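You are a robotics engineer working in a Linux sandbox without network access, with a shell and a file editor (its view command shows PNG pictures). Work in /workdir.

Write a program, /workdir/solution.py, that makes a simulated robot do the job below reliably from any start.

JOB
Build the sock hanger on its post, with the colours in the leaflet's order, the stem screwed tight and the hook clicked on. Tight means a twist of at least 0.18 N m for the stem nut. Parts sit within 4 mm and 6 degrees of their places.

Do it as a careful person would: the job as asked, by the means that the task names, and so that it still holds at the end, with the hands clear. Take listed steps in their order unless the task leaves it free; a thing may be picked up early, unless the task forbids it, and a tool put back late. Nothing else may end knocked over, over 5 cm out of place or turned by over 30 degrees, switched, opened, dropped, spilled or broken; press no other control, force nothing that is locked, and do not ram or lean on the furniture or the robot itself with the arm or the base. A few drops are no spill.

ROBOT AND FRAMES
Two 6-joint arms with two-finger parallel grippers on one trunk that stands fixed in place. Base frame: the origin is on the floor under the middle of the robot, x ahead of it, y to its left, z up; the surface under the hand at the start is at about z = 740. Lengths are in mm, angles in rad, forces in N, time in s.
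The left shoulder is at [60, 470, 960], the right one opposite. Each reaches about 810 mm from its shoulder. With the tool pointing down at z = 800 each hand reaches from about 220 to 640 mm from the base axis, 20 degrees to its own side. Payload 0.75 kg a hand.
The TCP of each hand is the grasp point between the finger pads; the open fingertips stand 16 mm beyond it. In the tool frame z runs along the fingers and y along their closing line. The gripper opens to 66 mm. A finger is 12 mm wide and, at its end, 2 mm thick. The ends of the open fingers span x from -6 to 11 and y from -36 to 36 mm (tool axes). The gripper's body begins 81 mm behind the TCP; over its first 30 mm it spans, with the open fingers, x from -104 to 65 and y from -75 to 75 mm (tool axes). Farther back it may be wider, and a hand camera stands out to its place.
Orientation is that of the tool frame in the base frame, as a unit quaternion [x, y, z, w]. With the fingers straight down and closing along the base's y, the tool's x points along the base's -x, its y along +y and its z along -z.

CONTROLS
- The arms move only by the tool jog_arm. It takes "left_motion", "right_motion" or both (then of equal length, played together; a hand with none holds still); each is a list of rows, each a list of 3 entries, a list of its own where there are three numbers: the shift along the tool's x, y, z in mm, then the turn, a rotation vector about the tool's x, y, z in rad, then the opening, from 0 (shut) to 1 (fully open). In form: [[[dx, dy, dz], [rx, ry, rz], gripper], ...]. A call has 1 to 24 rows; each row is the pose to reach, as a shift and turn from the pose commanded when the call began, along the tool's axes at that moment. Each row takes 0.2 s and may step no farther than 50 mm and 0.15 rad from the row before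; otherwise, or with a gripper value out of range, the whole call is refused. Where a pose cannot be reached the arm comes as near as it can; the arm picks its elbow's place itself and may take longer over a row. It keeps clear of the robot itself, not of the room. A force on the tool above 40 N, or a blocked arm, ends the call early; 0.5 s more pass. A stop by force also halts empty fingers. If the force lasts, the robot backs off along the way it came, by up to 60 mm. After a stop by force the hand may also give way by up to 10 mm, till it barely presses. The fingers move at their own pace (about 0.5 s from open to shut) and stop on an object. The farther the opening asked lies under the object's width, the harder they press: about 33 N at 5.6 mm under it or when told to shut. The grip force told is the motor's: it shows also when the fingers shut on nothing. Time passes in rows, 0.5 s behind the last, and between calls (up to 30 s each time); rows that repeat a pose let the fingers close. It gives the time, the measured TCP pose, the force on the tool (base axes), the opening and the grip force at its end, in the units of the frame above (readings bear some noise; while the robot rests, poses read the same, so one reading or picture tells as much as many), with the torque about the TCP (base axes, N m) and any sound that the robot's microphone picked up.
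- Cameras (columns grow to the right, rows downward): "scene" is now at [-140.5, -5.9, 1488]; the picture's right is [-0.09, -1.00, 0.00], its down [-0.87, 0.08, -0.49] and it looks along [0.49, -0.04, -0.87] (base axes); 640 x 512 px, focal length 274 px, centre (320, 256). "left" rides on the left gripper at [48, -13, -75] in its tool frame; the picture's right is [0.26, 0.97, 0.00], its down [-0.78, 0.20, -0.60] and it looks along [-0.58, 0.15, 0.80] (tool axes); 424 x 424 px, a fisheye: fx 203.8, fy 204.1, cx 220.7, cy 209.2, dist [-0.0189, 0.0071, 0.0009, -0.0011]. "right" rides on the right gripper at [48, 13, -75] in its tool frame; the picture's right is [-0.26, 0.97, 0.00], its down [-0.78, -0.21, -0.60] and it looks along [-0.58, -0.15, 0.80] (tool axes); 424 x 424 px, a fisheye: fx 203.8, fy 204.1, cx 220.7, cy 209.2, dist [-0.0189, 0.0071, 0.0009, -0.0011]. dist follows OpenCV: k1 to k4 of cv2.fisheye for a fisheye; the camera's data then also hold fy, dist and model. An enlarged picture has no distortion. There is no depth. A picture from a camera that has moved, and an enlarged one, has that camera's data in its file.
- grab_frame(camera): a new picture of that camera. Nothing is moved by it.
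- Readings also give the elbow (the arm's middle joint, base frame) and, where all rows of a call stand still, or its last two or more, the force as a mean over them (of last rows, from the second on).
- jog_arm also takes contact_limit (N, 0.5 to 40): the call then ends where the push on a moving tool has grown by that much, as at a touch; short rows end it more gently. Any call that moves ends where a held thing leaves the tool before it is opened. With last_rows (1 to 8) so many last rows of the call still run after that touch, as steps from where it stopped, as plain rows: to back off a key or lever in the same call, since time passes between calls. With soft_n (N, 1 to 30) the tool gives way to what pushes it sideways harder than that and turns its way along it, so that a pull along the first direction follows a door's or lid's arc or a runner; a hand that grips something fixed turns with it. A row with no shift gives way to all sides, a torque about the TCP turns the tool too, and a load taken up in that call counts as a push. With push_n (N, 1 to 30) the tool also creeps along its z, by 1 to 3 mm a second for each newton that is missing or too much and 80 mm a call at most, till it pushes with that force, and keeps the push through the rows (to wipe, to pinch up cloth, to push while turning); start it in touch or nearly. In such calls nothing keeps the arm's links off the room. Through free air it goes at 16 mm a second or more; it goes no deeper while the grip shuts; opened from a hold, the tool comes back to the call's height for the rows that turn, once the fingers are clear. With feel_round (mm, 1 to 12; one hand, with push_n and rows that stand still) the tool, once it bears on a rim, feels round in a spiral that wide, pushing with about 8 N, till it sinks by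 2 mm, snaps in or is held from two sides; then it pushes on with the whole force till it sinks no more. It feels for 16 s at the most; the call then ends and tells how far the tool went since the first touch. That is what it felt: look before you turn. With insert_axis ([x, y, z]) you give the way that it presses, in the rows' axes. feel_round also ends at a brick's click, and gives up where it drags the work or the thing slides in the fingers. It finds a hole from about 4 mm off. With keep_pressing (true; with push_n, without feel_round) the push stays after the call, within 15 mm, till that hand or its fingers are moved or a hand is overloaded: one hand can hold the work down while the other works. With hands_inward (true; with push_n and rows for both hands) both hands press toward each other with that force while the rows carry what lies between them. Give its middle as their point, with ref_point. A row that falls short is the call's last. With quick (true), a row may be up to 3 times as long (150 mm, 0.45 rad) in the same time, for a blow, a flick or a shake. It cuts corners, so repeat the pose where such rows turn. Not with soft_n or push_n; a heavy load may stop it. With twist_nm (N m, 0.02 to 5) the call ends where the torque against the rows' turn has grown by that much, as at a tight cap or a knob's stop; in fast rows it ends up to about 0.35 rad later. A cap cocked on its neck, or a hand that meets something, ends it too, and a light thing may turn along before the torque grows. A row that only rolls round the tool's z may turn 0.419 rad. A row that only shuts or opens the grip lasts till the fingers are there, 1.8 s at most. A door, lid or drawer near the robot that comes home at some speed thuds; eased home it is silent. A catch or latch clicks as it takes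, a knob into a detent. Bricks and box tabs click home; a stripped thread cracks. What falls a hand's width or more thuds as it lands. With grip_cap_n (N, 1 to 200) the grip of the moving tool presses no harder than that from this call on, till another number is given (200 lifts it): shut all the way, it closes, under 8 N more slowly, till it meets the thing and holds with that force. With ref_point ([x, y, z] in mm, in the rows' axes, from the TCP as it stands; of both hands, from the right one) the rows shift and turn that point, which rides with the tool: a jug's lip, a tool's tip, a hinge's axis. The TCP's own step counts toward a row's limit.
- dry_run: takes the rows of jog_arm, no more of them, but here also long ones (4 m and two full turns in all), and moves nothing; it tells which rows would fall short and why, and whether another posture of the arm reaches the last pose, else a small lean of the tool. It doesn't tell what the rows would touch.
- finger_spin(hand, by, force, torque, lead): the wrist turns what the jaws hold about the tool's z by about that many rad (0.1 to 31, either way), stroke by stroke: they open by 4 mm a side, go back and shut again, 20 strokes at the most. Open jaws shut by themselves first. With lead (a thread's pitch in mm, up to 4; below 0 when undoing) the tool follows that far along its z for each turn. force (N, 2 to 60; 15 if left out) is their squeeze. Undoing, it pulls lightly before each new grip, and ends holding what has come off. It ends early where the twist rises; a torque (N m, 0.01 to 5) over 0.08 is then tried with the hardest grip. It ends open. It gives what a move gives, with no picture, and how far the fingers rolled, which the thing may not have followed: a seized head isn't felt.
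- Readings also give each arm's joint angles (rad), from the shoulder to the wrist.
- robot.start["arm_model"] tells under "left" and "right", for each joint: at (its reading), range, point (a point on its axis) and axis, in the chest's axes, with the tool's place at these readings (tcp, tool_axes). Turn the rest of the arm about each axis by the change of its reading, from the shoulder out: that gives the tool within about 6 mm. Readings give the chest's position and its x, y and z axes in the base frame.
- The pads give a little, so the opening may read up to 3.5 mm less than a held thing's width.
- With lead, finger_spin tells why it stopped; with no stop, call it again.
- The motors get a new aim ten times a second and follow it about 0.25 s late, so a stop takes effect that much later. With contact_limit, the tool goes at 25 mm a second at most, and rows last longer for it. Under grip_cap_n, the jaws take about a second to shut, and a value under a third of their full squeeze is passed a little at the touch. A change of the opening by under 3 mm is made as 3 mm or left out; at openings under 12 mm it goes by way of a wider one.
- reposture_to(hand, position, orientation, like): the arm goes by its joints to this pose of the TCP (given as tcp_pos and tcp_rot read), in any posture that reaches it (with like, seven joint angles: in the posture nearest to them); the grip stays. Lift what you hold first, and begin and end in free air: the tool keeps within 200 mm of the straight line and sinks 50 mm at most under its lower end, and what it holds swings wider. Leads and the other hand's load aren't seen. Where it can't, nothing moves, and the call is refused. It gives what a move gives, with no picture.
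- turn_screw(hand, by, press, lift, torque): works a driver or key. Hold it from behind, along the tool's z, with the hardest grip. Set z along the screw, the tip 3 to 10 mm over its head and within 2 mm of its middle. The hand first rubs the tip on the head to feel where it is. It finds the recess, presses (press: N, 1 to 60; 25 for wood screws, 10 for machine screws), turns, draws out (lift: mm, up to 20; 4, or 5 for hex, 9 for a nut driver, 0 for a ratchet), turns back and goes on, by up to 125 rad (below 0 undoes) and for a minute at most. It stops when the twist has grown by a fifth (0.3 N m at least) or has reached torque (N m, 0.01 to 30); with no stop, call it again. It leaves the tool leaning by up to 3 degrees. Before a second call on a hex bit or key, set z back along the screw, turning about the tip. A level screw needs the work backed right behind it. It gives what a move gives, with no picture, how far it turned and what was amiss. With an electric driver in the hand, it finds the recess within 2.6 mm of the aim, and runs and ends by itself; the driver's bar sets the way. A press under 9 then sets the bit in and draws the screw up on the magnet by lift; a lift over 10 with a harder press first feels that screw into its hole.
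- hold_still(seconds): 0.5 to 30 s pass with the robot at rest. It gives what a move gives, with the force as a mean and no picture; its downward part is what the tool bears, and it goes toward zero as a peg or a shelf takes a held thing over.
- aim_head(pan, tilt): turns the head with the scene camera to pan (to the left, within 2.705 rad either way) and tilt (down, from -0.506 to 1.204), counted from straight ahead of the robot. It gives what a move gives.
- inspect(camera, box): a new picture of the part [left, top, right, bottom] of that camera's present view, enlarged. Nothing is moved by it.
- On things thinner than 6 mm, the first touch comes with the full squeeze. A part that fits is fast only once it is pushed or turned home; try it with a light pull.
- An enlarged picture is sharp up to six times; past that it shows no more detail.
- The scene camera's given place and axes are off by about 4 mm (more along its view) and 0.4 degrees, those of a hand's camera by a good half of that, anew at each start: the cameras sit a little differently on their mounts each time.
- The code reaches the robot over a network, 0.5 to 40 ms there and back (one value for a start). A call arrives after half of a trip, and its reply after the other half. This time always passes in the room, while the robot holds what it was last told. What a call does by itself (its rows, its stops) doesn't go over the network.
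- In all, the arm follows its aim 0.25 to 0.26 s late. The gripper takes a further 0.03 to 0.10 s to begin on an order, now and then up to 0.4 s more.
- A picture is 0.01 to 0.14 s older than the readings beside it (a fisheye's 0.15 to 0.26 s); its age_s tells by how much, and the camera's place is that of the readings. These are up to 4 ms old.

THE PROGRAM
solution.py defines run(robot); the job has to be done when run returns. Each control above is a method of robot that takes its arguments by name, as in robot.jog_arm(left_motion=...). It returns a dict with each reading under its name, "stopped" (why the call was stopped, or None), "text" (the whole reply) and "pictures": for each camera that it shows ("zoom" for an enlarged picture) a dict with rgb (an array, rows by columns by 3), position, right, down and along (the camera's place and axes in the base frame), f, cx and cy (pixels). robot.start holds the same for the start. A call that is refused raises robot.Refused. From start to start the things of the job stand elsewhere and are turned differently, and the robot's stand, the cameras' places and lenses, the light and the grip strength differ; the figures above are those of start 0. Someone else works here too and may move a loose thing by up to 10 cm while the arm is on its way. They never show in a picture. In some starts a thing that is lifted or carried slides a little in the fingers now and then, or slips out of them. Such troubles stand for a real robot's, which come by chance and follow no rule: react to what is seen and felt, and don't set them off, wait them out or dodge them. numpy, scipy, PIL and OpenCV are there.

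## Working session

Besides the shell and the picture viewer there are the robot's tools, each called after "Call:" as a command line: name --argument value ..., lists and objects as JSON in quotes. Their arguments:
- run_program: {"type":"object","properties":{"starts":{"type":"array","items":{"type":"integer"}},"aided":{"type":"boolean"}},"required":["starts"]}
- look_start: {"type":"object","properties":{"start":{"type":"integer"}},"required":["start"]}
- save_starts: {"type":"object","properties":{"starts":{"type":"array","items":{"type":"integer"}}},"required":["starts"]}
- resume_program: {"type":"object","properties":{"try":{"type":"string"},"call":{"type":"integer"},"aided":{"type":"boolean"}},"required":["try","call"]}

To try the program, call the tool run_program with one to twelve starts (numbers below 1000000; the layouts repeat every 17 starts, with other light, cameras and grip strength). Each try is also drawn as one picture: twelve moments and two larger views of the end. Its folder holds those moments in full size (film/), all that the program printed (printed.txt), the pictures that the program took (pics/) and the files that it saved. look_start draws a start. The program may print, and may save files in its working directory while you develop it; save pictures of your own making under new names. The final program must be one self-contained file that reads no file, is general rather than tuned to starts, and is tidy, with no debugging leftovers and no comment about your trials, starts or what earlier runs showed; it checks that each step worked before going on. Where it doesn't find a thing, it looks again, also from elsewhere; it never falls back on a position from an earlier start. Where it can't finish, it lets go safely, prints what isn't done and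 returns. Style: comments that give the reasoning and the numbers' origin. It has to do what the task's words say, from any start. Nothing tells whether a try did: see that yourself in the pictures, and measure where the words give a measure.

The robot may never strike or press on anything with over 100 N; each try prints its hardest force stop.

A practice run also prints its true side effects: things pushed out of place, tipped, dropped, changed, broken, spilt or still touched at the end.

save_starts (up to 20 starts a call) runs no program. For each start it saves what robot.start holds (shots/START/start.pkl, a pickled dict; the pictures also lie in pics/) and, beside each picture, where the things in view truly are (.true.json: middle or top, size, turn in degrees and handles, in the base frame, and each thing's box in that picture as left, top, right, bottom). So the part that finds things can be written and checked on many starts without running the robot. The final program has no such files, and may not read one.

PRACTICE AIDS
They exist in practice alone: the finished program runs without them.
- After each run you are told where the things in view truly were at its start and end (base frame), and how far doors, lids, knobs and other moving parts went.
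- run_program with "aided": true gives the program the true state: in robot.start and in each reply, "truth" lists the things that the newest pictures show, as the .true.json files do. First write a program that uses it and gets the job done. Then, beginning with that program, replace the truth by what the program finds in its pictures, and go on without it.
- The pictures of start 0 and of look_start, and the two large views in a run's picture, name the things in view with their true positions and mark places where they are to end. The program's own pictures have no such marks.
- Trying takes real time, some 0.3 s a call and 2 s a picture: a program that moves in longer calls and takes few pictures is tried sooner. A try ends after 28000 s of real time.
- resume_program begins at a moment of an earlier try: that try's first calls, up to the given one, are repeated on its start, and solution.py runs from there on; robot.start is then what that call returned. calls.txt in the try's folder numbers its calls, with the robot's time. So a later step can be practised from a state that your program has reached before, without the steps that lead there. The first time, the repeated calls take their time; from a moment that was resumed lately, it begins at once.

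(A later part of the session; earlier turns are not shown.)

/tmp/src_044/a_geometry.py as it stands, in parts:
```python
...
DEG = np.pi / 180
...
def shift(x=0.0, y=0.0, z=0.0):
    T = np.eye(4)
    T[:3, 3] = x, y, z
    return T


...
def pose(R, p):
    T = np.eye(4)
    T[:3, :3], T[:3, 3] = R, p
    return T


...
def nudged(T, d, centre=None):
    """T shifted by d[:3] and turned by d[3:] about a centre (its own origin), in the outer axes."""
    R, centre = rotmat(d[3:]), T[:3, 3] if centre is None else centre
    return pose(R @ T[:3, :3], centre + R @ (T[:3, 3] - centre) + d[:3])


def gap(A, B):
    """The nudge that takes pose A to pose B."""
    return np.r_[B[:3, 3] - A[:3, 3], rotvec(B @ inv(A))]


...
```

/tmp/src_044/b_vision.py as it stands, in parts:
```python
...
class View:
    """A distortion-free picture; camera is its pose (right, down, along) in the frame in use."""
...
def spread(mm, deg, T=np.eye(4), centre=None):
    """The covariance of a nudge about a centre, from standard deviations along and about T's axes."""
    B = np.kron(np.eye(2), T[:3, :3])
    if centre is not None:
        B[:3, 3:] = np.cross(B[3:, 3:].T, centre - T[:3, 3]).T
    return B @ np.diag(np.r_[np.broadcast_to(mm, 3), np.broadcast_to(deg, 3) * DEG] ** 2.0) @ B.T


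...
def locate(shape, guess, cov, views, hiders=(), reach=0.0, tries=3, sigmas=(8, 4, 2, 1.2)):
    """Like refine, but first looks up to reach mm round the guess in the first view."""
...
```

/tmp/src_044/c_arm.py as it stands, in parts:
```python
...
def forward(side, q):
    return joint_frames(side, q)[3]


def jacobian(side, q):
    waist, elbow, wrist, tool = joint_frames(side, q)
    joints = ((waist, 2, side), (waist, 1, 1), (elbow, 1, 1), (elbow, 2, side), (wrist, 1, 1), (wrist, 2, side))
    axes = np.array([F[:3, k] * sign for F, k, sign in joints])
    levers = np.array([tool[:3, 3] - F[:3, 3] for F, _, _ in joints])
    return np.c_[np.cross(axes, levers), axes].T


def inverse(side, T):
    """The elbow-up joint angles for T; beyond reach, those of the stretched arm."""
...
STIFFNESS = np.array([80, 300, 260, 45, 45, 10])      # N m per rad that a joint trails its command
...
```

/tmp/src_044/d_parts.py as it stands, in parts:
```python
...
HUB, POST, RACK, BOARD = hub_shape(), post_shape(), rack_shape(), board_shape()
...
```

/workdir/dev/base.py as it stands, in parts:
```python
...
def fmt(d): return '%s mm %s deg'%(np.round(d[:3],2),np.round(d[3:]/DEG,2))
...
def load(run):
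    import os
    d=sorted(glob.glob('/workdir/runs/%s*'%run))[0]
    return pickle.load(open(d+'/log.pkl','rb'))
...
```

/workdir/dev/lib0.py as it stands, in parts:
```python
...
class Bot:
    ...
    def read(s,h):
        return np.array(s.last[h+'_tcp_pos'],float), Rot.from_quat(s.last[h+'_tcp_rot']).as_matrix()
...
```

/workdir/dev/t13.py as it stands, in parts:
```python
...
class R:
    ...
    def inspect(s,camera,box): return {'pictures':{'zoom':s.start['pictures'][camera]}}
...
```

```bash
cd /workdir; grep -v "# DEV" src/d_parts.py; grep -v "# DEV" src/e_world.py | sed -n '28,182p'
```

```text
# ---------------------------------------------------------------------------
# The parts; their sizes are fitted to enlarged pictures from several sides
# ---------------------------------------------------------------------------

TABLE = 740.0
TABLE_FRONT, TABLE_SIDE = 230.0, 650.0    # from the post that is screwed to it to the table's edges
HUB_LEVEL = 823.0             # the hub's top face, which is the origin of its frame
SOCKET_RADIUS, SOCKET_HALF = 30.55, 6.27
BOSS_TOP, STUD_RADIUS, STUD_TOP = 14.4, 3.85, 48.0
# A peg arm's origin lies on its tenon's axis, level with the bar's underside; x runs along the bar.
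BAR_END, BAR_TOP, BAR_HALF, TENON = 138.0, 14.0, 6.0, 22.0
TENON_CORNERS = np.array(list(itertools.product((-BAR_HALF, BAR_HALF), (-BAR_HALF, BAR_HALF), [-TENON])))
STAR_RADIUS = SOCKET_RADIUS + BAR_END
# Disc, nut and hook have their origin at the mouth of their hole and z along it.
DISC_RADIUS, DISC_PLATE, DISC_BOSS, DISC_TOP = 40.0, 3.6, 14.0, 18.0
NUT_RADIUS, NUT_BODY, NUT_COLLAR, NUT_TOP = 14.2, (20.0, 46.0), 52.0, 66.0
CAP_RADIUS, CAP_TOP, WIRE_RADIUS, LOOP_RADIUS, LOOP_MIDDLE = 9.0, 22.0, 3.7, 20.4, 66.5
COLOURS = ("blue", "green", "yellow", "pink")


def hub_shape():
    hub = Shape("white")
    hub.prism(polygon(8, 41 / np.cos(22.5 * DEG), 22.5 * DEG), -20, 0, edges="ts")
    hub.cylinder(15.9, 0, BOSS_TOP).cylinder(STUD_RADIUS, BOSS_TOP, STUD_TOP, edges="st")
    for k in range(8):
        square = polygon(4, SOCKET_HALF * 2 ** 0.5, 45 * DEG) + [SOCKET_RADIUS, 0]
        square = apply(rot_z(k * 45 * DEG), np.c_[square, np.zeros(4)])
        for a, b in zip(square, np.roll(square, 1, 0)):
            hub.line(a, b, unit(square.mean(0) - (a + b) / 2))
    return hub


def post_shape():
    """The cup that holds the hub, and the foot plate under it, in the hub's frame."""
    post = Shape("wood").prism(polygon(8, 50 / np.cos(22.5 * DEG), 22.5 * DEG), -83, -20, edges="")
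    return post.box((-56, 56), (-56, 56), (-83, -72), edges="")


def arm_shape(colour, top_glance=0.2):
    arm = Shape(colour, 1.2)
    arm.top_glance = top_glance
    arm.rounded_box((-BAR_HALF, BAR_END), (-BAR_HALF, BAR_HALF), (0, BAR_TOP), 0.8)
    arm.rounded_box((-BAR_HALF, BAR_HALF), (-BAR_HALF, BAR_HALF), (-TENON, 1.5), 0.8, (2, 1))
    arm.painted = 2
    for x in (69, 123):                                   # the two clothes pegs
        arm.box((x - 7, x + 7), (-10, 10), (-58, -3), edges="")
    return arm


def rack_shape():
    """The stretch of a rack that belongs to one peg arm, in that arm's frame."""
    rack = Shape("wood").box((-19, 19), (-22, 22), (-72, -1.5), edges="")
    return rack.box((-26, 96), (-22, 22), (-72, -60), edges="")


def board_shape():
    """The small board with two upright pins that lies about on the table."""
    board = Shape("red wood").box((-35, 35), (-75, 75), (0, 8), edges="t")
    board.painted = 1
    for y in (-40, 40):
        board.cylinder(4, 8, 23, shift(y=y), "")
    return board


def leaflet_shape():
    """An A3 sheet that leans back by 30 degrees, and the room under it; x runs up the sheet from its foot."""
    sheet = Shape("white", 5.0).box((0, 300), (-212, 212), (-2, 0), edges="t")
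    sheet.painted = 1
    return sheet.solid([(x, y, z) for x, z in ((7, -12), (280, -12), (75, -130)) for y in (-200, 200)])


def disc_shape():
    disc = Shape("white").cylinder(DISC_RADIUS, 0, DISC_PLATE, edges="bt")
    return disc.cylinder(DISC_BOSS, DISC_PLATE, DISC_TOP, edges="ts").ring(4.4, DISC_TOP, hole=True)


def nut_shape():
    nut = Shape("teal", 1.0).cylinder(10.9, 0, NUT_BODY[0], edges="bs").ring(3.8, 0, hole=True)
    nut.cylinder(NUT_RADIUS, *NUT_BODY, edges="s").ring(13.7, NUT_BODY[0]).ring(13.7, NUT_BODY[1])
    return nut.cylinder(8.4, NUT_BODY[1], NUT_COLLAR, edges="ts").cylinder(3.9, NUT_COLLAR, NUT_TOP, edges="ts")


def hook_shape():
    """The wire leaves the cap along z, bends off towards x and curls back over the axis."""
    hook = Shape("white", 1.0).cylinder(CAP_RADIUS, 0, CAP_TOP)
    a = np.linspace(60, 302, 10) * DEG
    wire = np.vstack([CAP_TOP * EZ, 35.7 * EZ, LOOP_MIDDLE * EZ + LOOP_RADIUS * np.c_[np.sin(a), 0 * a, -np.cos(a)]])
    for a, b in zip(wire, wire[1:]):
        along = unit(b - a)
        hook.cylinder(WIRE_RADIUS, 0, norm(b - a), pose(np.c_[np.cross(EY, along), EY, along], a), "s")
    return hook


@functools.lru_cache(None)
def gripper_shape(width):
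    """Fingers, rail, wrist and both cameras in the tool frame, as the other hand's camera shows them."""
    gripper = Shape("white", halo=1.5)
    levels = ((16, (-1.4, 8), (0, 2)), (-55, (-30, 26), (6.8, 28)), (-75, (-30, 26), (6.8, 35)))
    for s in (1, -1):
        gripper.solid([(x, s * (width / 2 + y), z) for z, xs, ys in levels for x in xs for y in ys])
    gripper.box((-24, 24), (-77, 77), (-104, -77), edges="")
    gripper.box((-42, 30), (-40, 40), (-200, -77), edges="")
    gripper.box((-112, -42), (-24, 24), (-142, -90), edges="")
    return gripper.box((30, 64), (-25, 25), (-100, -78), edges="")


def fingertip_shape(width):
    """The last 25 mm of both fingers, exactly enough to tell how the hand's own camera sits."""
    tips = Shape("black", 0.8)
    for s in (1, -1):
        end, root = ([(x, s * (width / 2 + y), z) for x in xs for y in ys[::int(np.sign(x))]]
                     for z, xs, ys in ((15.5, (-1.4, 8), (0, 2)), (-9.5, (-10.1, 12.3), (2.4, 15))))
        for k in range(4):
            tips.line(end[k - 1], end[k]).line(end[k], root[k])
        tips.solid(end + root)
    return tips


HUB, POST, RACK, BOARD = hub_shape(), post_shape(), rack_shape(), board_shape()
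DISC, NUT, HOOK = disc_shape(), nut_shape(), hook_shape()
LEAFLET, LEAFLET_LEAN = leaflet_shape(), rot_y(-60 * DEG)
# The table's top, the black platform and the arms' feet on it.
FURNITURE = Shape("wood").box((-500, 1200), (-900, 900), (500, TABLE), edges="")
FURNITURE.box((-500, 175), (-900, 900), (TABLE, 835), edges="")
FURNITURE.box((-40, 140), (395, 545), (835, 1000), edges="").box((-40, 140), (-545, -395), (835, 1000), edges="")
# The robot keeps a fingertip some 75 mm from the middle of its other wrist, hence the wide end.
FOREARM_SHAPE = Shape("white").box((-45, 45), (-45, 45), (-40, FOREARM), edges="")
FOREARM_SHAPE.cylinder(58, FOREARM - 55, FOREARM + 55, edges="")
ARMS = {colour: arm_shape(colour) for colour in COLOURS}
# Against the light, a bar's top face loses its colour even when seen from 30 degrees above.
GLARING_ARMS = {colour: arm_shape(colour, 0.5) for colour in COLOURS}

# The ways each part can lie: a pose, and the turns about the vertical that make a difference.
ALL_ROUND = np.arange(0, 360, 10) * DEG
HUB_RESTS = [(shift(z=HUB_LEVEL), [0.0])]
RACK_LEVEL, DROOP = 809.5, 2 * DEG            # in a rack an arm droops, and points away from the robot
RACK_RESTS = [(shift(z=RACK_LEVEL) @ rot_y(DROOP), np.arange(-75, 76, 5) * DEG)]
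# On the table an arm stands on its pegs or lies on either side.
LOOSE_ARM_RESTS = [(shift(z=TABLE + z) @ rot_x(roll * DEG), np.arange(0, 360, 6) * DEG)
                   for z, roll in ((58, 0), (8, 90), (8, -90))]
BOARD_RESTS = [(shift(z=TABLE), np.arange(0, 180, 6) * DEG)]
DISC_RESTS = [(shift(z=TABLE), [0.0])]
NUT_RESTS = [(shift(z=TABLE + NUT_RADIUS) @ rot_y(90 * DEG), ALL_ROUND)]
HOOK_RESTS = [(shift(z=TABLE + CAP_RADIUS + 1) @ rot_y(94 * DEG) @ rot_z(s * 90 * DEG), ALL_ROUND) for s in (1, -1)]
    return far.reshape(P.shape[:-1]).min(-1)


def gripper_clearance(tools, width, obstacles):
    """The farther a point is from the TCP, the less surely it is placed: its pad is 4 % of that."""
    skin = gripper_shape(round(width)).skin
    return clearance(apply(tools, skin), 0.04 * np.linalg.norm(skin, axis=1), obstacles)


def hand_clearance(hand, tools, width, obstacles, load=None):
    """The clearance of gripper, forearm and a load (shape, pose in the tool frame) at these poses."""
    elbows = joint_frames(hand.side, inverse(hand.side, tools))[1]
    least = np.minimum(gripper_clearance(tools, width, obstacles),
                       clearance(apply(elbows, np.outer(np.linspace(0, FOREARM, 9), EZ)), 52, obstacles))
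    if load is not None:
        least = np.minimum(least, clearance(apply(tools @ load[1], load[0].skin), 0, obstacles))
    return least


def arm_bodies(hand, T, width):
    """The hand's gripper and forearm as obstacles, with the tool at T."""
    return [(gripper_shape(round(width)), T), (FOREARM_SHAPE, joint_frames(hand.side, inverse(hand.side, T))[1])]


def raised(hand, T, height):
    """T lifted, and drawn in towards the shoulder as far as it takes to keep it in reach."""
    T = shift(z=height) @ T
    w = T[:3, 3] - WRIST_TO_TCP * T[:3, 2] - shoulder(hand.side)
    most = np.sqrt(max(598 ** 2 - w[2] ** 2, 0))
    return shift(*-polar(max(0.0, norm(w[:2]) - most) * min(1, height / 30), heading(w))) @ T


class World:
    def __init__(self, robot):
        self.link = Link(robot)
        self.hands = [Hand(self.link, "left"), Hand(self.link, "right")]
        self.head, self.head_fix = View(robot.start["pictures"]["scene"]), np.eye(4)
        self.things = [Thing("furniture", FURNITURE, np.eye(4))]
        self.hub = self.add("hub", HUB, rests=HUB_RESTS)
        self.arms = [self.add(f"{colour} peg arm", ARMS[colour], rests=RACK_RESTS, grasps=ARM_GRASPS)
                     for colour in 2 * COLOURS]
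        self.disc = self.add("disc", DISC, rests=DISC_RESTS, grasps=DISC_GRASPS)
        self.nut = self.add("stem nut", NUT, rests=NUT_RESTS, grasps=NUT_GRASPS)
        self.hook = self.add("hook", HOOK, rests=HOOK_RESTS, grasps=HOOK_GRASPS)
        self.parts = [*self.arms, self.disc, self.nut, self.hook]
        self.post, self.leaflet = self.add("post", POST), self.add("leaflet", LEAFLET)
        self.racks = [self.add("rack", RACK) for _ in self.arms]
        self.board = self.add("board", BOARD, rests=BOARD_RESTS)
        self.surveyed = False

    def add(self, *description, **more):
        self.things.append(Thing(*description, **more))
        return self.things[-1]

    def rack_at(self, T):
        """The pieces of the rack that has a slot at T, and the arms in it. Its slots span 132 mm."""
        return [thing for thing in self.things
                if thing.racked and thing.T is not None and norm(gap(T, thing.T)[:3]) < 150]

    def move(self, thing, T):
        """Note a thing's new place. With an arm in a rack go that rack and its other arms."""
        old = thing.T
        for other in self.rack_at(old) if thing.racked and old is not None else []:
            other.T = nudged(other.T, gap(old, T) * [1, 1, 1, 0, 0, 1], old[:3, 3])
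        thing.T = T
        if thing.racked and T is not None:
            self.racks[self.arms.index(thing)].T = T @ rot_y(-DROOP)

    def look(self, points, margin):
        """An enlarged picture from the head that holds these points."""
        view = self.link.enlarge("scene", self.head.project(apply(inv(self.head_fix), points)), margin, 85)
        view.camera = self.head_fix @ view.camera
        return view

    def other(self, hand):
        return self.hands[hand is self.hands[0]]

    def holder(self, thing):
        return next((hand for hand in self.hands if hand.load is thing), None)

    def standing(self, *but):
        return [(thing.shape, thing.T) for thing in self.things if thing.T is not None and thing not in but]

    def bodies(self, hand):
        """A hand with its load, as it is now."""
        load = [(hand.load.shape, hand.at @ hand.load.held)] if hand.load else []
        return arm_bodies(hand, hand.at, hand.width) + load

    def route(self, hand, target, margin=14.0):
        """Joint angles to target: up, across and down, as low as keeps the margin. None if blocked."""
        obstacles = self.standing() + self.bodies(self.other(hand))
        load = hand.load and (hand.load.shape, hand.load.held)
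        width = max(hand.width, hand.opening)
        ends = np.array([hand.at, target])
        at_ends = np.minimum(hand_clearance(hand, ends, width, obstacles, load), margin) - 1.5

        def free(path):
            """Near either end it needs no more clearance than that end has."""
            fine = np.vstack([path, (path[1:] + path[:-1]) / 2])
            tools = hand.pose_at(fine)
            away = np.linalg.norm(tools[:, None, :3, 3] - ends[:, :3, 3], axis=2)
            need = np.minimum((at_ends + 0.15 * np.maximum(away - 30, 0)).min(1), margin)
            return (hand_clearance(hand, tools, width, obstacles, load) >= need).all()

        def climb(T, q, slant):
            """The ever longer ways up from T, and whether something stood in the way of the next."""
            ways = [q[None]]
            for height in (30, 60, 90, 120, 160, 210):
                step = hand.joints_for(raised(hand, shift(*slant * min(height, 60)) @ T, height))
                if joint_room(step) < min(joint_room(q), 0) - 0.03 or np.abs(step - ways[-1][-1]).max() > 0.7:
                    break
                if not free(np.array([ways[-1][-1], step])):
                    return ways, True
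                ways.append(np.vstack([ways[-1], step]))
            return ways, False

        rises = []
        for T, q in zip(ends, (hand.joints, hand.joints_for(target))):
            ways, blocked = climb(T, q, np.zeros(3))
            if blocked:
                ways = max([ways] + [climb(T, q, polar(0.5, a))[0] for a in np.arange(8) * 45 * DEG], key=len)
            rises.append(ways)
        for up, down in sorted(itertools.product(*rises), key=lambda pair: len(pair[0]) + len(pair[1])):
            across = np.vstack([up[-1], hand.swing(up[-1], down[-1])])
            path = np.vstack([up[1:], across[1:], down[-2::-1]])
            if free(across) and not hand.barred(path):
                return path
        return None

    def go(self, hand, target):
        """Move a hand through free air. The other hand, if it is empty, gets out of the way."""
        hand.leave()
        mate = self.other(hand)
        ahead, load = np.array([target, target @ shift(z=55)]), hand.load and (hand.load.shape, hand.load.held)
        if mate.load is None and hand_clearance(hand, ahead, hand.opening, self.bodies(mate), load).min() < 25:
            self.park(mate)
        path = self.route(hand, target)
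        for blocker in (mate, hand) if mate.load is None else (hand,):
            if path is None:
                self.park(blocker)
                path = self.route(hand, target)
        if path is None:
            raise Trouble(f"no free way for the {hand.name} hand")
        hand.follow(path)

    def park(self, hand):
        """Beside the work and above everything, where the hand hides nothing from the head."""
        hand.leave()
        target = tool_at([330, -480 * hand.side, 1000], 0, 0)
        if norm(gap(hand.at, target)[:3]) > 20:
            path = self.route(hand, target)
            path = self.route(hand, target, 3.0) if path is None else path
            if path is None:
                raise Trouble(f"the {hand.name} hand is hemmed in")
            hand.follow(path)
```

```bash
cd /workdir; export OMP_NUM_THREADS=1 OPENBLAS_NUM_THREADS=1; cat > /tmp/r1.py <<'E'
exec(open('/workdir/dev/base.py').read())
P='/workdir/runs/043_start385/pics/'
def V(n):
    d=json.load(open(P+n+'.json')); d['rgb']=cv2.imread(P+n+'.png')[:,:,::-1]; return View(d)
print(sorted(f.split('/')[-1] for f in glob.glob(P+'00*')))
mount=pose(Rotation.from_matrix(np.array([[0.26,0.97,0.0],[-0.78,0.20,-0.60],[-0.58,0.15,0.80]]).T).as_matrix(),[48,-13,-75])
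hub=shift(480,50,823)
for a in ('364','380','387'):
    v=V(a+'_zoom'); print(a, v.camera[:3,3], v.camera[:3,2], v.f)
    best=max((locate(HUB,nudged(hub,np.r_[0,0,0,np.array(r)*DEG]),spread(12,5),[v],[],40,6) for r in ([0,0,0],[4,0,0],[-4,0,0],[0,4,0],[0,-4,0])),key=lambda f:f.score)
    print('  hub',best.score,best.points,fmt(gap(hub,best.T)))
for a in ('369','379','386','407','415'):
    v=V(a+'_zoom'); print(a, v.camera[:3,3], v.camera[:3,2], v.f)
    best=max((locate(HUB,nudged(hub,np.r_[0,0,0,np.array(r)*DEG]),spread(12,5),[v],[],40,6) for r in ([0,0,0],[4,0,0],[-4,0,0],[0,4,0],[0,-4,0])),key=lambda f:f.score)
    print('  hub',best.score,best.points,fmt(gap(hub,best.T)))
E
python3 /tmp/r1.py; python3 - <<'E'
import pickle
L=pickle.load(open('/workdir/runs/044_start385/log.pkl','rb'))
E=[e for e in L if e['tag']=='measure']
for i,e in enumerate(E):
    if e['name'].startswith('green') : print(i,e['held'],e['k'],e['view']['given'][:3,3].round(1),e['view']['given'][:3,2].round(2))
E
```

```text
['000_left.json', '000_left.png', '000_right.json', '000_right.png', '000_scene.json', '000_scene.png', '008_zoom.json', '008_zoom.png', '009_zoom.json', '009_zoom.png']
364 [453.3  84.4 896.9] [ 0.68 -0.66 -0.32] 157.7
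  hub 0.5917417066387223 397 [ 6.03  0.41 -4.94] mm [ 1.25 -2.91 -2.8 ] deg
380 [454.1  63.9 894.5] [ 0.69 -0.52 -0.5 ] 146.2
  hub 0.588131061478966 391 [ 6.33  0.85 -4.84] mm [ 1.18 -1.9  -3.31] deg
387 [436.6  81.1 922.2] [ 0.69 -0.52 -0.51] 274.1
  hub 0.5565142768614701 406 [4.41 1.44 2.61] mm [ 9.5   5.91 -4.98] deg
369 [ 504.9 -166.9  902.4] [0.16 0.93 0.34] 419.7
  hub 0.5122633654078382 401 [ 1.84 -2.85 -3.88] mm [-0.42 -0.09  0.03] deg
379 [ 505.4 -166.6  903.8] [0.16 0.93 0.34] 362.1
  hub 0.32511173872080185 398 [ 1.88 -2.36 -3.75] mm [-0.43 -0.38  0.21] deg
386 [ 505.5 -166.5  904.3] [0.15 0.93 0.34] 344.4
  hub 0.45301703842899393 388 [ 0.79 -1.08  3.56] mm [ 7.49  7.83 -1.61] deg
407 [ 514.  -182.5  911.4] [0.16 0.93 0.34] 453.6
  hub 0.48045860175099403 390 [ 0.87 -0.72  3.76] mm [ 7.54  7.82 -1.62] deg
415 [ 514.  -182.5  912.4] [0.16 0.93 0.34] 407.0
  hub 0.44632997618634523 390 [ 0.83 -0.48  3.64] mm [ 7.62  7.79 -1.66] deg
28 True 0 [388.7 101.1 934. ] [ 0.71 -0.32 -0.63]
29 True 1 [ 406.9 -115.   907.2] [-0.34  0.94 -0.08]
30 True 0 [392.5  99.4 922.6] [ 0.7  -0.33 -0.63]
31 True 1 [ 406.9 -115.3  907.2] [-0.34  0.94 -0.08]
32 True 3 [ 406.9 -115.3  907.2] [-0.34  0.94 -0.08]
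33 True 1 [272.9  21.7 905.9] [ 0.85 -0.38 -0.36]
34 True 0 [420.8 101.2 919.9] [ 0.47 -0.35 -0.81]
35 True 1 [272.6  22.3 906.5] [ 0.85 -0.37 -0.37]
36 False 0 [421.7 101.6 967.5] [ 0.46 -0.33 -0.82]
37 False 1 [272.4  22.5 906.8] [ 0.85 -0.37 -0.37]
38 True 0 [424.4  73.6 899.3] [ 0.81 -0.52 -0.26]
39 True 1 [ 456.1 -162.2  907.5] [-0.34  0.94 -0.07]
40 True 0 [425.3  75.7 889.9] [ 0.8  -0.54 -0.27]
41 True 1 [ 456.2 -162.1  907.9] [-0.34  0.94 -0.08]
42 True 3 [ 456.2 -162.1  907.9] [-0.34  0.94 -0.08]
43 True 1 [318.6 -22.9 908.1] [ 0.85 -0.37 -0.36]
44 True 0 [445.6  76.6 895.5] [ 0.68 -0.55 -0.48]
45 True 1 [318.2 -23.  908.8] [ 0.86 -0.37 -0.36]
46 False 0 [429.8  93.7 935.8] [ 0.67 -0.55 -0.49]
47 False 1 [318.1 -23.  909.1] [ 0.86 -0.37 -0.36]
```

```bash
cd /workdir; cat > solution.py <<'E'
import numpy as np, cv2
def run(robot):
    s = robot.start
    print({k: v for k, v in s.items() if k.startswith('left') or k in ('time_s', 'stopped')})
    for t in s.get('truth', []):
        if 'hub' in str(t) or 'green' in str(t): print(str(t)[:170])
    robot.inspect(camera='right', box=[150, 60, 290, 200])
    robot.inspect(camera='right', box=[100, 100, 330, 330])
    robot.grab_frame(camera='left')
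E
```

```text
(no output)
```

Call:
resume_program --try "043_start385" --call 339 --aided true

```text
start 385: the program ran to its end; ended at 508 s after 3 calls; force stops 0; side effects: sd arm1 is still touched; picture: runs/045_start385/film.png
truly, at the start (base frame, mm): blue peg arm middle [361.0, 306.0, 785.0], turned -1.0 degrees; green peg arm middle [360.0, -264.0, 785.0], turned -2.0 degrees; yellow peg arm middle [362.0, 394.0, 785.0], turned -1.0 degrees; pink peg arm middle [357.0, -352.0, 785.0], turned -2.0 degrees; blue peg arm middle [361.0, -220.0, 785.0], turned -2.0 degrees; green peg arm middle [361.0, 350.0, 785.0], turned -1.0 degrees; yellow peg arm middle [358.0, -308.0, 785.0], turned -2.0 degrees; pink peg arm middle [361.0, 262.0, 785.0], turned -1.0 degrees; locking disc middle [615.0, 296.0, 749.0], turned -81.0 degrees; stem nut middle [314.0, -405.0, 754.0], turned 112.0 degrees; swivel hook middle [572.0, -201.0, 753.0], turned 87.0 degrees; eight-sided hub middle [480.0, 50.0, 831.0], turned -90.0 degrees; arm rack middle [336.0, 329.0, 774.0], turned -91.0 degrees; arm rack middle [333.0, -285.0, 774.0], turned -92.0 degrees
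truly, at the end (base frame, mm): blue peg arm middle [480.0, 146.0, 799.0], turned 90.0 degrees; green peg arm middle [549.0, -19.0, 800.0], turned -45.0 degrees; yellow peg arm middle [363.0, 394.0, 785.0], turned 0.0 degrees; pink peg arm middle [357.0, -352.0, 785.0], turned -3.0 degrees; blue peg arm middle [481.0, -47.0, 799.0], turned -90.0 degrees; green peg arm middle [412.0, 118.0, 799.0], turned 135.0 degrees; yellow peg arm middle [359.0, -308.0, 785.0], turned -3.0 degrees; pink peg arm middle [363.0, 262.0, 785.0], turned 0.0 degrees; locking disc middle [615.0, 296.0, 749.0], turned -81.0 degrees; stem nut middle [314.0, -405.0, 754.0], turned 112.0 degrees; swivel hook middle [563.0, -409.0, 747.0], turned -84.0 degrees; eight-sided hub middle [480.0, 50.0, 831.0], turned -90.0 degrees; peg board middle [606.0, -196.0, 751.0], turned -78.0 degrees; leaflet middle [820.0, 117.0, 873.0], turned -98.0 degrees; arm rack middle [335.0, -285.0, 774.0], turned -93.0 degrees; arm rack middle [338.0, 328.0, 774.0], turned -90.0 degrees
{'stopped': None, 'time_s': 507.9, 'left_tcp_pos': [513.8, 17.2, 837.2], 'left_tcp_rot': [0.404, 0.89, -0.07, 0.201], 'left_force': [7.9, -7.7, 10.6], 'left_wrist_torque': [0.46, 0.36, 0.06], 'left_grip_width': 10.6, 'left_grasp_force': 32.5, 'left_joint angles': [0.787, 0.887, 0.0, 0.969, -0.014, 0.859, -0.061], 'left_elbow': [250.9, 278.9, 1103.1], "left joints allow a turn about the tool's z of": [2.967, -3.142]}
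{'name': 'green peg arm', 'centre': [549.0, -19.0, 800.0], 'size': [144.0, 12.0, 71.0], 'yaw': -45.0, 'tilt': 0, 'foot_top_z': [765.0, 836.0]}
{'name': 'green peg arm', 'centre': [412.0, 118.0, 799.0], 'size': [144.0, 12.0, 71.0], 'yaw': 135.0, 'tilt': 1, 'foot_top_z': [762.0, 837.0]}
{'name': 'eight-sided hub', 'centre': [480.0, 50.0, 831.0], 'size': [82.0, 82.0, 79.0], 'yaw': -90.0, 'tilt': 0, 'foot_top_z': [792.0, 871.0]}
```

Call:
resume_program --try "043_start385" --call 340 --aided true

```text
start 385: the program ran to its end; ended at 509 s after 3 calls; force stops 0; side effects: sd hub is still touched; picture: runs/046_start385/film.png
truly, at the start (base frame, mm): blue peg arm middle [361.0, 306.0, 785.0], turned -1.0 degrees; green peg arm middle [360.0, -264.0, 785.0], turned -2.0 degrees; yellow peg arm middle [362.0, 394.0, 785.0], turned -1.0 degrees; pink peg arm middle [357.0, -352.0, 785.0], turned -2.0 degrees; blue peg arm middle [361.0, -220.0, 785.0], turned -2.0 degrees; green peg arm middle [361.0, 350.0, 785.0], turned -1.0 degrees; yellow peg arm middle [358.0, -308.0, 785.0], turned -2.0 degrees; pink peg arm middle [361.0, 262.0, 785.0], turned -1.0 degrees; locking disc middle [615.0, 296.0, 749.0], turned -81.0 degrees; stem nut middle [314.0, -405.0, 754.0], turned 112.0 degrees; swivel hook middle [572.0, -201.0, 753.0], turned 87.0 degrees; eight-sided hub middle [480.0, 50.0, 831.0], turned -90.0 degrees; arm rack middle [336.0, 329.0, 774.0], turned -91.0 degrees; arm rack middle [333.0, -285.0, 774.0], turned -92.0 degrees
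truly, at the end (base frame, mm): blue peg arm middle [480.0, 146.0, 799.0], turned 90.0 degrees; green peg arm middle [548.0, -18.0, 799.0], turned -45.0 degrees; yellow peg arm middle [363.0, 394.0, 785.0], turned 0.0 degrees; pink peg arm middle [357.0, -352.0, 785.0], turned -3.0 degrees; blue peg arm middle [480.0, -46.0, 799.0], turned -90.0 degrees; green peg arm middle [412.0, 118.0, 799.0], turned 135.0 degrees; yellow peg arm middle [359.0, -308.0, 785.0], turned -3.0 degrees; pink peg arm middle [363.0, 262.0, 785.0], turned 0.0 degrees; locking disc middle [615.0, 296.0, 749.0], turned -81.0 degrees; stem nut middle [314.0, -405.0, 754.0], turned 112.0 degrees; swivel hook middle [563.0, -409.0, 747.0], turned -84.0 degrees; eight-sided hub middle [480.0, 50.0, 831.0], turned -90.0 degrees; peg board middle [606.0, -196.0, 751.0], turned -78.0 degrees; leaflet middle [820.0, 117.0, 873.0], turned -98.0 degrees; arm rack middle [335.0, -285.0, 774.0], turned -93.0 degrees; arm rack middle [338.0, 328.0, 774.0], turned -90.0 degrees
{'stopped': None, 'time_s': 509.2, 'left_tcp_pos': [513.5, 17.6, 835.0], 'left_tcp_rot': [0.404, 0.89, -0.069, 0.199], 'left_force': [-0.6, 1.0, 6.2], 'left_mean force': [0.91, -0.87, 7.03], 'left_wrist_torque': [0.06, 0.14, -0.02], 'left_grip_width': 20.9, 'left_grasp_force': 0.1, 'left_joint angles': [0.787, 0.89, 0.0, 0.97, -0.014, 0.859, -0.059], 'left_elbow': [251.0, 278.0, 1103.0], "left joints allow a turn about the tool's z of": [2.967, -3.142]}
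{'name': 'green peg arm', 'centre': [548.0, -18.0, 799.0], 'size': [144.0, 12.0, 71.0], 'yaw': -45.0, 'tilt': 1, 'foot_top_z': [762.0, 837.0]}
{'name': 'green peg arm', 'centre': [412.0, 118.0, 799.0], 'size': [144.0, 12.0, 71.0], 'yaw': 135.0, 'tilt': 1, 'foot_top_z': [762.0, 837.0]}
{'name': 'eight-sided hub', 'centre': [480.0, 50.0, 831.0], 'size': [82.0, 82.0, 79.0], 'yaw': -90.0, 'tilt': 0, 'foot_top_z': [792.0, 871.0]}
```

Call:
resume_program --try "043_start385" --call 341 --aided true

```text
start 385: the program ran to its end; ended at 511 s after 3 calls; force stops 0; side effects: none; picture: runs/047_start385/film.png
truly, at the start (base frame, mm): blue peg arm middle [361.0, 306.0, 785.0], turned -1.0 degrees; green peg arm middle [360.0, -264.0, 785.0], turned -2.0 degrees; yellow peg arm middle [362.0, 394.0, 785.0], turned -1.0 degrees; pink peg arm middle [357.0, -352.0, 785.0], turned -2.0 degrees; blue peg arm middle [361.0, -220.0, 785.0], turned -2.0 degrees; green peg arm middle [361.0, 350.0, 785.0], turned -1.0 degrees; yellow peg arm middle [358.0, -308.0, 785.0], turned -2.0 degrees; pink peg arm middle [361.0, 262.0, 785.0], turned -1.0 degrees; locking disc middle [615.0, 296.0, 749.0], turned -81.0 degrees; stem nut middle [314.0, -405.0, 754.0], turned 112.0 degrees; swivel hook middle [572.0, -201.0, 753.0], turned 87.0 degrees; eight-sided hub middle [480.0, 50.0, 831.0], turned -90.0 degrees; arm rack middle [336.0, 329.0, 774.0], turned -91.0 degrees; arm rack middle [333.0, -285.0, 774.0], turned -92.0 degrees
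truly, at the end (base frame, mm): blue peg arm middle [479.0, 150.0, 820.0], turned 88.0 degrees; green peg arm middle [540.0, -14.0, 788.0], turned -47.0 degrees; yellow peg arm middle [363.0, 394.0, 785.0], turned 0.0 degrees; pink peg arm middle [357.0, -352.0, 785.0], turned -3.0 degrees; blue peg arm middle [472.0, -41.0, 794.0], turned -92.0 degrees; green peg arm middle [410.0, 123.0, 826.0], turned 133.0 degrees; yellow peg arm middle [359.0, -308.0, 785.0], turned -3.0 degrees; pink peg arm middle [363.0, 262.0, 785.0], turned 0.0 degrees; locking disc middle [615.0, 296.0, 749.0], turned -81.0 degrees; stem nut middle [314.0, -405.0, 754.0], turned 112.0 degrees; swivel hook middle [563.0, -409.0, 747.0], turned -84.0 degrees; eight-sided hub middle [480.0, 50.0, 839.0], turned -92.0 degrees; peg board middle [606.0, -196.0, 751.0], turned -78.0 degrees; leaflet middle [820.0, 117.0, 873.0], turned -98.0 degrees; arm rack middle [335.0, -285.0, 774.0], turned -93.0 degrees; arm rack middle [338.0, 328.0, 774.0], turned -90.0 degrees
{'stopped': None, 'time_s': 511.4, 'left_tcp_pos': [494.6, 36.1, 871.1], 'left_tcp_rot': [0.405, 0.893, -0.065, 0.185], 'left_force': [-0.3, 0.5, -4.5], 'left_wrist_torque': [0.02, -0.11, 0.03], 'left_grip_width': 20.9, 'left_grasp_force': 0.1, 'left_joint angles': [0.787, 0.754, 0.0, 1.096, -0.012, 0.899, -0.059], 'left_elbow': [235.9, 293.9, 1138.1], "left joints allow a turn about the tool's z of": [2.967, -2.967]}
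{'name': 'green peg arm', 'centre': [540.0, -14.0, 788.0], 'size': [144.0, 12.0, 71.0], 'yaw': -47.0, 'tilt': 13, 'foot_top_z': [738.0, 839.0]}
{'name': 'green peg arm', 'centre': [410.0, 123.0, 826.0], 'size': [144.0, 12.0, 71.0], 'yaw': 133.0, 'tilt': 10, 'foot_top_z': [779.0, 873.0]}
{'name': 'eight-sided hub', 'centre': [480.0, 50.0, 839.0], 'size': [82.0, 82.0, 79.0], 'yaw': -92.0, 'tilt': 11, 'foot_top_z': [789.0, 888.0]}
```

```bash
cd /workdir; python3 dev/mont.py pics/m.png 3 1 $(for r in 045 046 047; do ls runs/${r}_start385/pics/*.png | tail -2 | head -1; done) $(for r in 045 046 047; do ls runs/${r}_start385/pics/*.png | tail -1; done); sed -n 1,74p src/c_arm.py | grep -n "def eased" -A8; grep -n "def eased" -A8 src/a_geometry.py
```

```text
61:def eased(rows):
62-    """Shares 0..1 of a move that takes so many rows at full pace; a long one starts and ends slower."""
63-    n = max(1, int(np.ceil(rows)))
64-    steps = np.r_[0.5, np.ones(n - 1), 0.5] if n > 2 else np.ones(n)
65-    return np.cumsum(steps) / steps.sum()
66-
67-
68-# ---------------------------------------------------------------------------
69-# One hand: true poses in, rows out
```

View /workdir/pics/m.png

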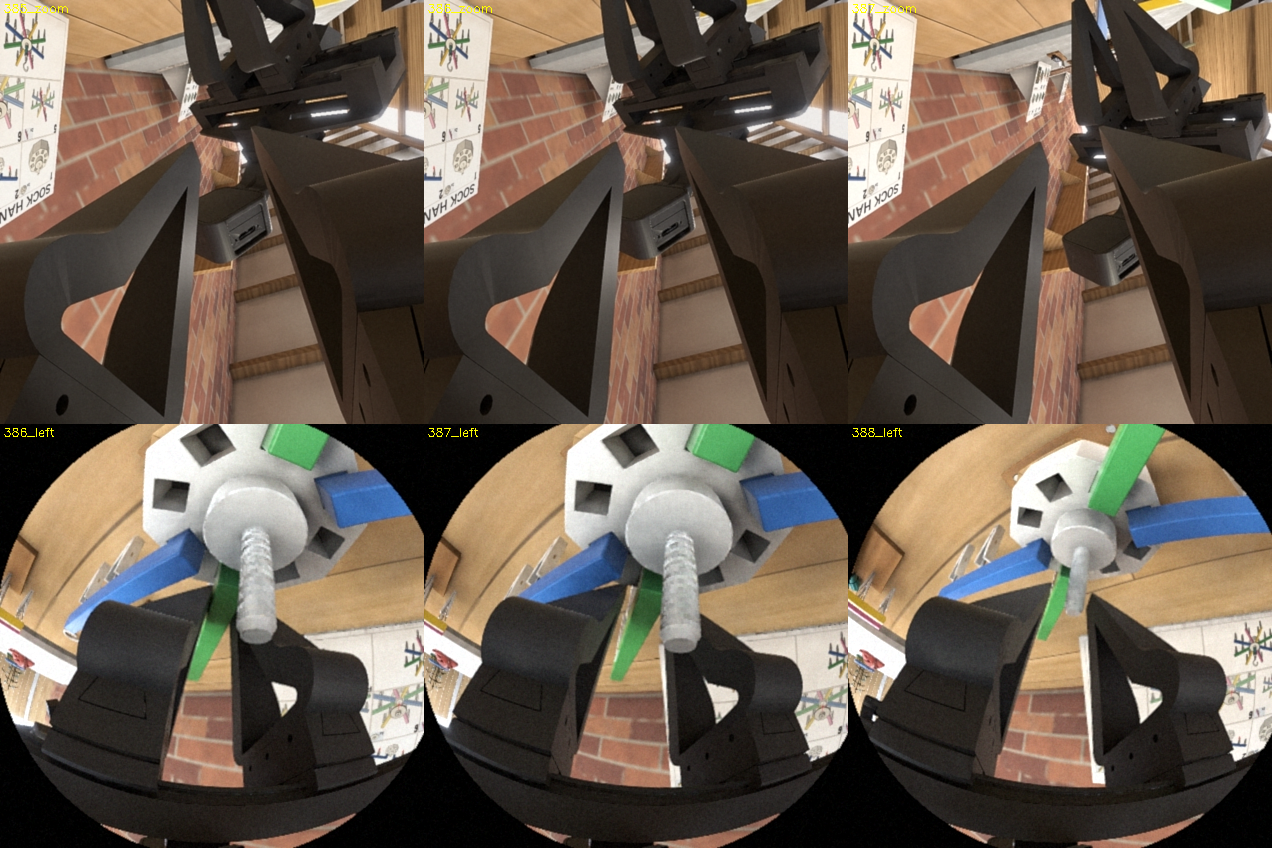

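```bash
cd /workdir; export OMP_NUM_THREADS=1; cat > /tmp/r2.py <<'E'
import pickle, glob, numpy as np
np.set_printoptions(precision=0, suppress=True, linewidth=200)
for d in sorted(glob.glob('/workdir/runs/044*')+glob.glob('/workdir/runs/039*')[:6]):
    L=pickle.load(open(d+'/log.pkl','rb'))
    S=[e for e in L if e['tag']=='snap' and 'done' in e['label'] or e.get('label')=='surveyed']
    for h in (0,1):
        A=np.array([s['hands'][h][0]['lead'] for s in S])*1000
        print(d[-12:],h,'j2 up',A[:,0,1],'down',A[:,1,1],'| j3',A[:,0,2].mean().round(),A[:,1,2].mean().round())
E
python3 /tmp/r2.py; sed -n 8,60p src/c_arm.py
```

```text
039_start357 0 j2 up [-32. -34. -30. -28. -34. -28. -19. -27. -23. -25. -25. -25.] down [-6. -7. -5. -7. -6. -7. -4. -6. -7. -6. -9. -7.] | j3 -12.0 1.0
039_start357 1 j2 up [-30. -36. -34. -32. -32. -30. -31. -27. -27. -27. -29. -34.] down [-5. -6. -8. -4. -4. -3. -1. -5. -4. -4. -6. -6.] | j3 -13.0 1.0
039_start358 0 j2 up [-31. -31. -29. -28. -29. -25. -23. -30. -29. -33. -33. -33.] down [-5. -6. -5. -6. -8. -4. -6. -5. -5. -4. -6. -6.] | j3 -14.0 2.0
039_start358 1 j2 up [-31. -35. -31. -27. -31. -33. -30. -34. -30. -30. -32. -32.] down [-5. -6. -5. -4. -5. -3. -5. -7. -7. -7. -5. -6.] | j3 -13.0 1.0
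039_start360 0 j2 up [-32. -34. -37. -39. -37. -37. -38. -40. -40. -34. -32. -34.] down [ -6.  -4.  -8.  -5.  -9.  -5.  -2.  -7.  -6.  -9. -11. -10.] | j3 -13.0 -1.0
039_start360 1 j2 up [-31. -38. -38. -34. -32. -35. -35. -37. -37. -39. -40. -39.] down [-5. -8. -6. -6. -4. -6. -7. -7. -7. -5. -7. -4.] | j3 -13.0 -1.0
039_start362 0 j2 up [-31. -36. -33. -34. -30.] down [-7. -3. -7. -9. -7.] | j3 -16.0 1.0
039_start362 1 j2 up [-31. -41. -39. -35. -33.] down [-6. -9. -7. -7. -6.] | j3 -12.0 2.0
039_start363 0 j2 up [-31. -38. -36. -33. -37. -33. -31. -37. -37. -41. -36. -34.] down [-4. -7. -8. -8. -6. -3. -5. -8. -5. -8. -9. -7.] | j3 -12.0 0.0
039_start363 1 j2 up [-31. -34. -36. -34. -36. -39. -35. -39. -33. -32. -28. -36.] down [ -6.  -7.  -8.  -8.  -8.  -6.  -8.  -8.  -8.  -6. -10.  -4.] | j3 -11.0 1.0
039_start371 0 j2 up [-31. -33. -41. -39. -41. -33. -38. -40. -36. -39. -35. -35.] down [ -6.   0.  -6.  -2. -10.  -4.  -6.  -5.  -5.  -4.  -5.  -4.] | j3 -15.0 0.0
039_start371 1 j2 up [-31. -41. -39. -37. -29. -37. -35. -37. -34. -30. -32. -30.] down [-6. -6. -7. -9. -3. -7. -5. -5. -4. -6. -6. -3.] | j3 -13.0 1.0
044_start380 0 j2 up [-30. -33. -31. -33. -34. -30. -28. -31. -29. -31. -31. -31.] down [-5. -7. -5. -6. -6. -3. -4. -6. -6. -9. -7. -4.] | j3 -13.0 0.0
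044_start380 1 j2 up [-31. -33. -35. -35. -36. -36. -36. -36. -32. -31. -34. -30.] down [-2. -6. -6. -5. -8. -5. -4. -8. -3. -4. -4. -1.] | j3 -13.0 0.0
044_start382 0 j2 up [-31. -39. -38. -43. -41. -39. -39. -36.] down [-5. -5. -5. -8. -6. -2. -2. -3.] | j3 -15.0 1.0
044_start382 1 j2 up [-31. -35. -39. -31. -37. -35. -40. -41.] down [-5. -7. -6. -6. -4. -5. -7. -7.] | j3 -15.0 1.0
044_start384 0 j2 up [-31. -32. -33. -29. -29. -27. -28. -29. -25. -32. -30. -28.] down [ -6.  -2.  -7.  -6.  -8.  -5.  -5.  -5. -10.  -8.  -7.  -3.] | j3 -12.0 -1.0
044_start384 1 j2 up [-31. -31. -27. -25. -23. -20. -23. -23. -26. -24. -28. -28.] down [ -3.  -2.  -5.  -7.  -6.  -4.  -5.  -3.  -7. -11.  -4.  -6.] | j3 -14.0 3.0
044_start385 0 j2 up [-30. -28. -28. -23. -27. -22. -21. -23. -21. -25. -29. -27.] down [-3. -8. -6. -3. -7. -6. -3. -6. -4. -7. -5. -7.] | j3 -13.0 0.0
044_start385 1 j2 up [-31. -33. -36. -34. -35. -31. -33. -29. -27. -29. -29. -33.] down [ -2.  -7.  -9.  -8.  -5.  -7. -11.  -8.  -7.  -5.  -5.  -6.] | j3 -13.0 2.0
# The joints' ranges less a margin. The wrist stays bent, since its neighbours spin round
# when it passes through straight, and so does the elbow (0.197 is straight).
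JOINT_LOW = np.array([-2.9, -1.7, 0.34, -2.9, 0.22, -3.02])
JOINT_HIGH = np.array([2.9, 1.15, 3.0, 2.9, 2.12, 3.02])


def shoulder(side):
    """side is +1 for the right arm and -1 for the left, whose rolling joints count the other way."""
    return np.array([60.0, -470.0 * side, 960.0])


def joint_frames(side, q):
    q = np.moveaxis(np.asarray(q, float), -1, 0)
    waist = shift(*shoulder(side)) @ rot_z(side * q[0])
    elbow = waist @ rot_y(q[1] + UPPER_BEND) @ shift(z=UPPER_ARM) @ rot_y(q[2] - UPPER_BEND)
    wrist = elbow @ rot_z(side * q[3]) @ shift(z=FOREARM) @ rot_y(q[4])
    return waist, elbow, wrist, wrist @ rot_z(side * q[5]) @ shift(z=WRIST_TO_TCP)


def forward(side, q):
    return joint_frames(side, q)[3]


def jacobian(side, q):
    waist, elbow, wrist, tool = joint_frames(side, q)
    joints = ((waist, 2, side), (waist, 1, 1), (elbow, 1, 1), (elbow, 2, side), (wrist, 1, 1), (wrist, 2, side))
    axes = np.array([F[:3, k] * sign for F, k, sign in joints])
    levers = np.array([tool[:3, 3] - F[:3, 3] for F, _, _ in joints])
    return np.c_[np.cross(axes, levers), axes].T


def inverse(side, T):
    """The elbow-up joint angles for T; beyond reach, those of the stretched arm."""
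    w = T[..., :3, 3] - WRIST_TO_TCP * T[..., :3, 2] - shoulder(side)
    d = np.linalg.norm(w, axis=-1)
    down = np.arccos(w[..., 2] / d)
    upper = down - np.arccos(np.clip((UPPER_ARM ** 2 + d * d - FOREARM ** 2) / (2 * UPPER_ARM * d), -1, 1))
    fore = down + np.arccos(np.clip((FOREARM ** 2 + d * d - UPPER_ARM ** 2) / (2 * FOREARM * d), -1, 1))
    M = rot_y(-fore) @ rot_z(-heading(w)) @ T
    return np.stack([side * heading(w), upper - UPPER_BEND, fore - upper + UPPER_BEND,
                     side * np.arctan2(M[..., 1, 2], M[..., 0, 2]), np.arccos(np.clip(M[..., 2, 2], -1, 1)),
                     side * np.arctan2(M[..., 2, 1], -M[..., 2, 0])], -1)


def joint_room(q):
    return np.minimum(q - JOINT_LOW, JOINT_HIGH - q).min(-1)


def tool_at(p, towards, lean):
    """Fingers down at p, leaning by lean towards a heading; the camera is on the side they lean from."""
    return shift(*p) @ rot_z(towards) @ rot_y(np.pi - lean)
```

```bash
cd /workdir; export OMP_NUM_THREADS=1; cat > /tmp/r3.py <<'E'
exec(open('/workdir/dev/base.py').read())
np.set_printoptions(precision=3)
q0=np.array([0.787, 0.89, 0.97, -0.014, 0.859, -0.059]); q1=np.array([0.787, 0.754, 1.096, -0.012, 0.899, -0.059])
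T0=forward(-1,q0); print(T0[:3,3]); qt=inverse(-1,T0@shift(z=-55)); print('target',qt,'miss',qt-q1, 'move', qt-q0)
J=jacobian(-1,q1)
for q,w in ((q0,[0.91,-0.87,7.03,60,140,-20]),(q1,[-0.3,0.5,-4.5,20,-110,30])):
    print('lead from force', -(jacobian(-1,q).T@np.array(w))/1000/STIFFNESS)
# rerun: the same back-off
L=load('044_start385'); E=[e for e in L if e['tag']=='measure']
for i in (44,46): print(E[i]['view']['joints'])
E
python3 /tmp/r3.py
```

```text
[513.558  17.985 834.523]
target [ 0.788  0.734  1.091 -0.014  0.893 -0.058] miss [ 0.001 -0.02  -0.005 -0.002 -0.006  0.001] move [ 0.001 -0.156  0.121 -0.     0.034  0.001]
lead from force [-0.     0.015  0.011 -0.001  0.015 -0.   ]
lead from force [ 0.001 -0.009 -0.007  0.002 -0.009  0.001]
[ 0.776  0.805  1.091  0.033  0.81  -0.115]
[ 0.773  0.674  1.195  0.035  0.852 -0.117]
```

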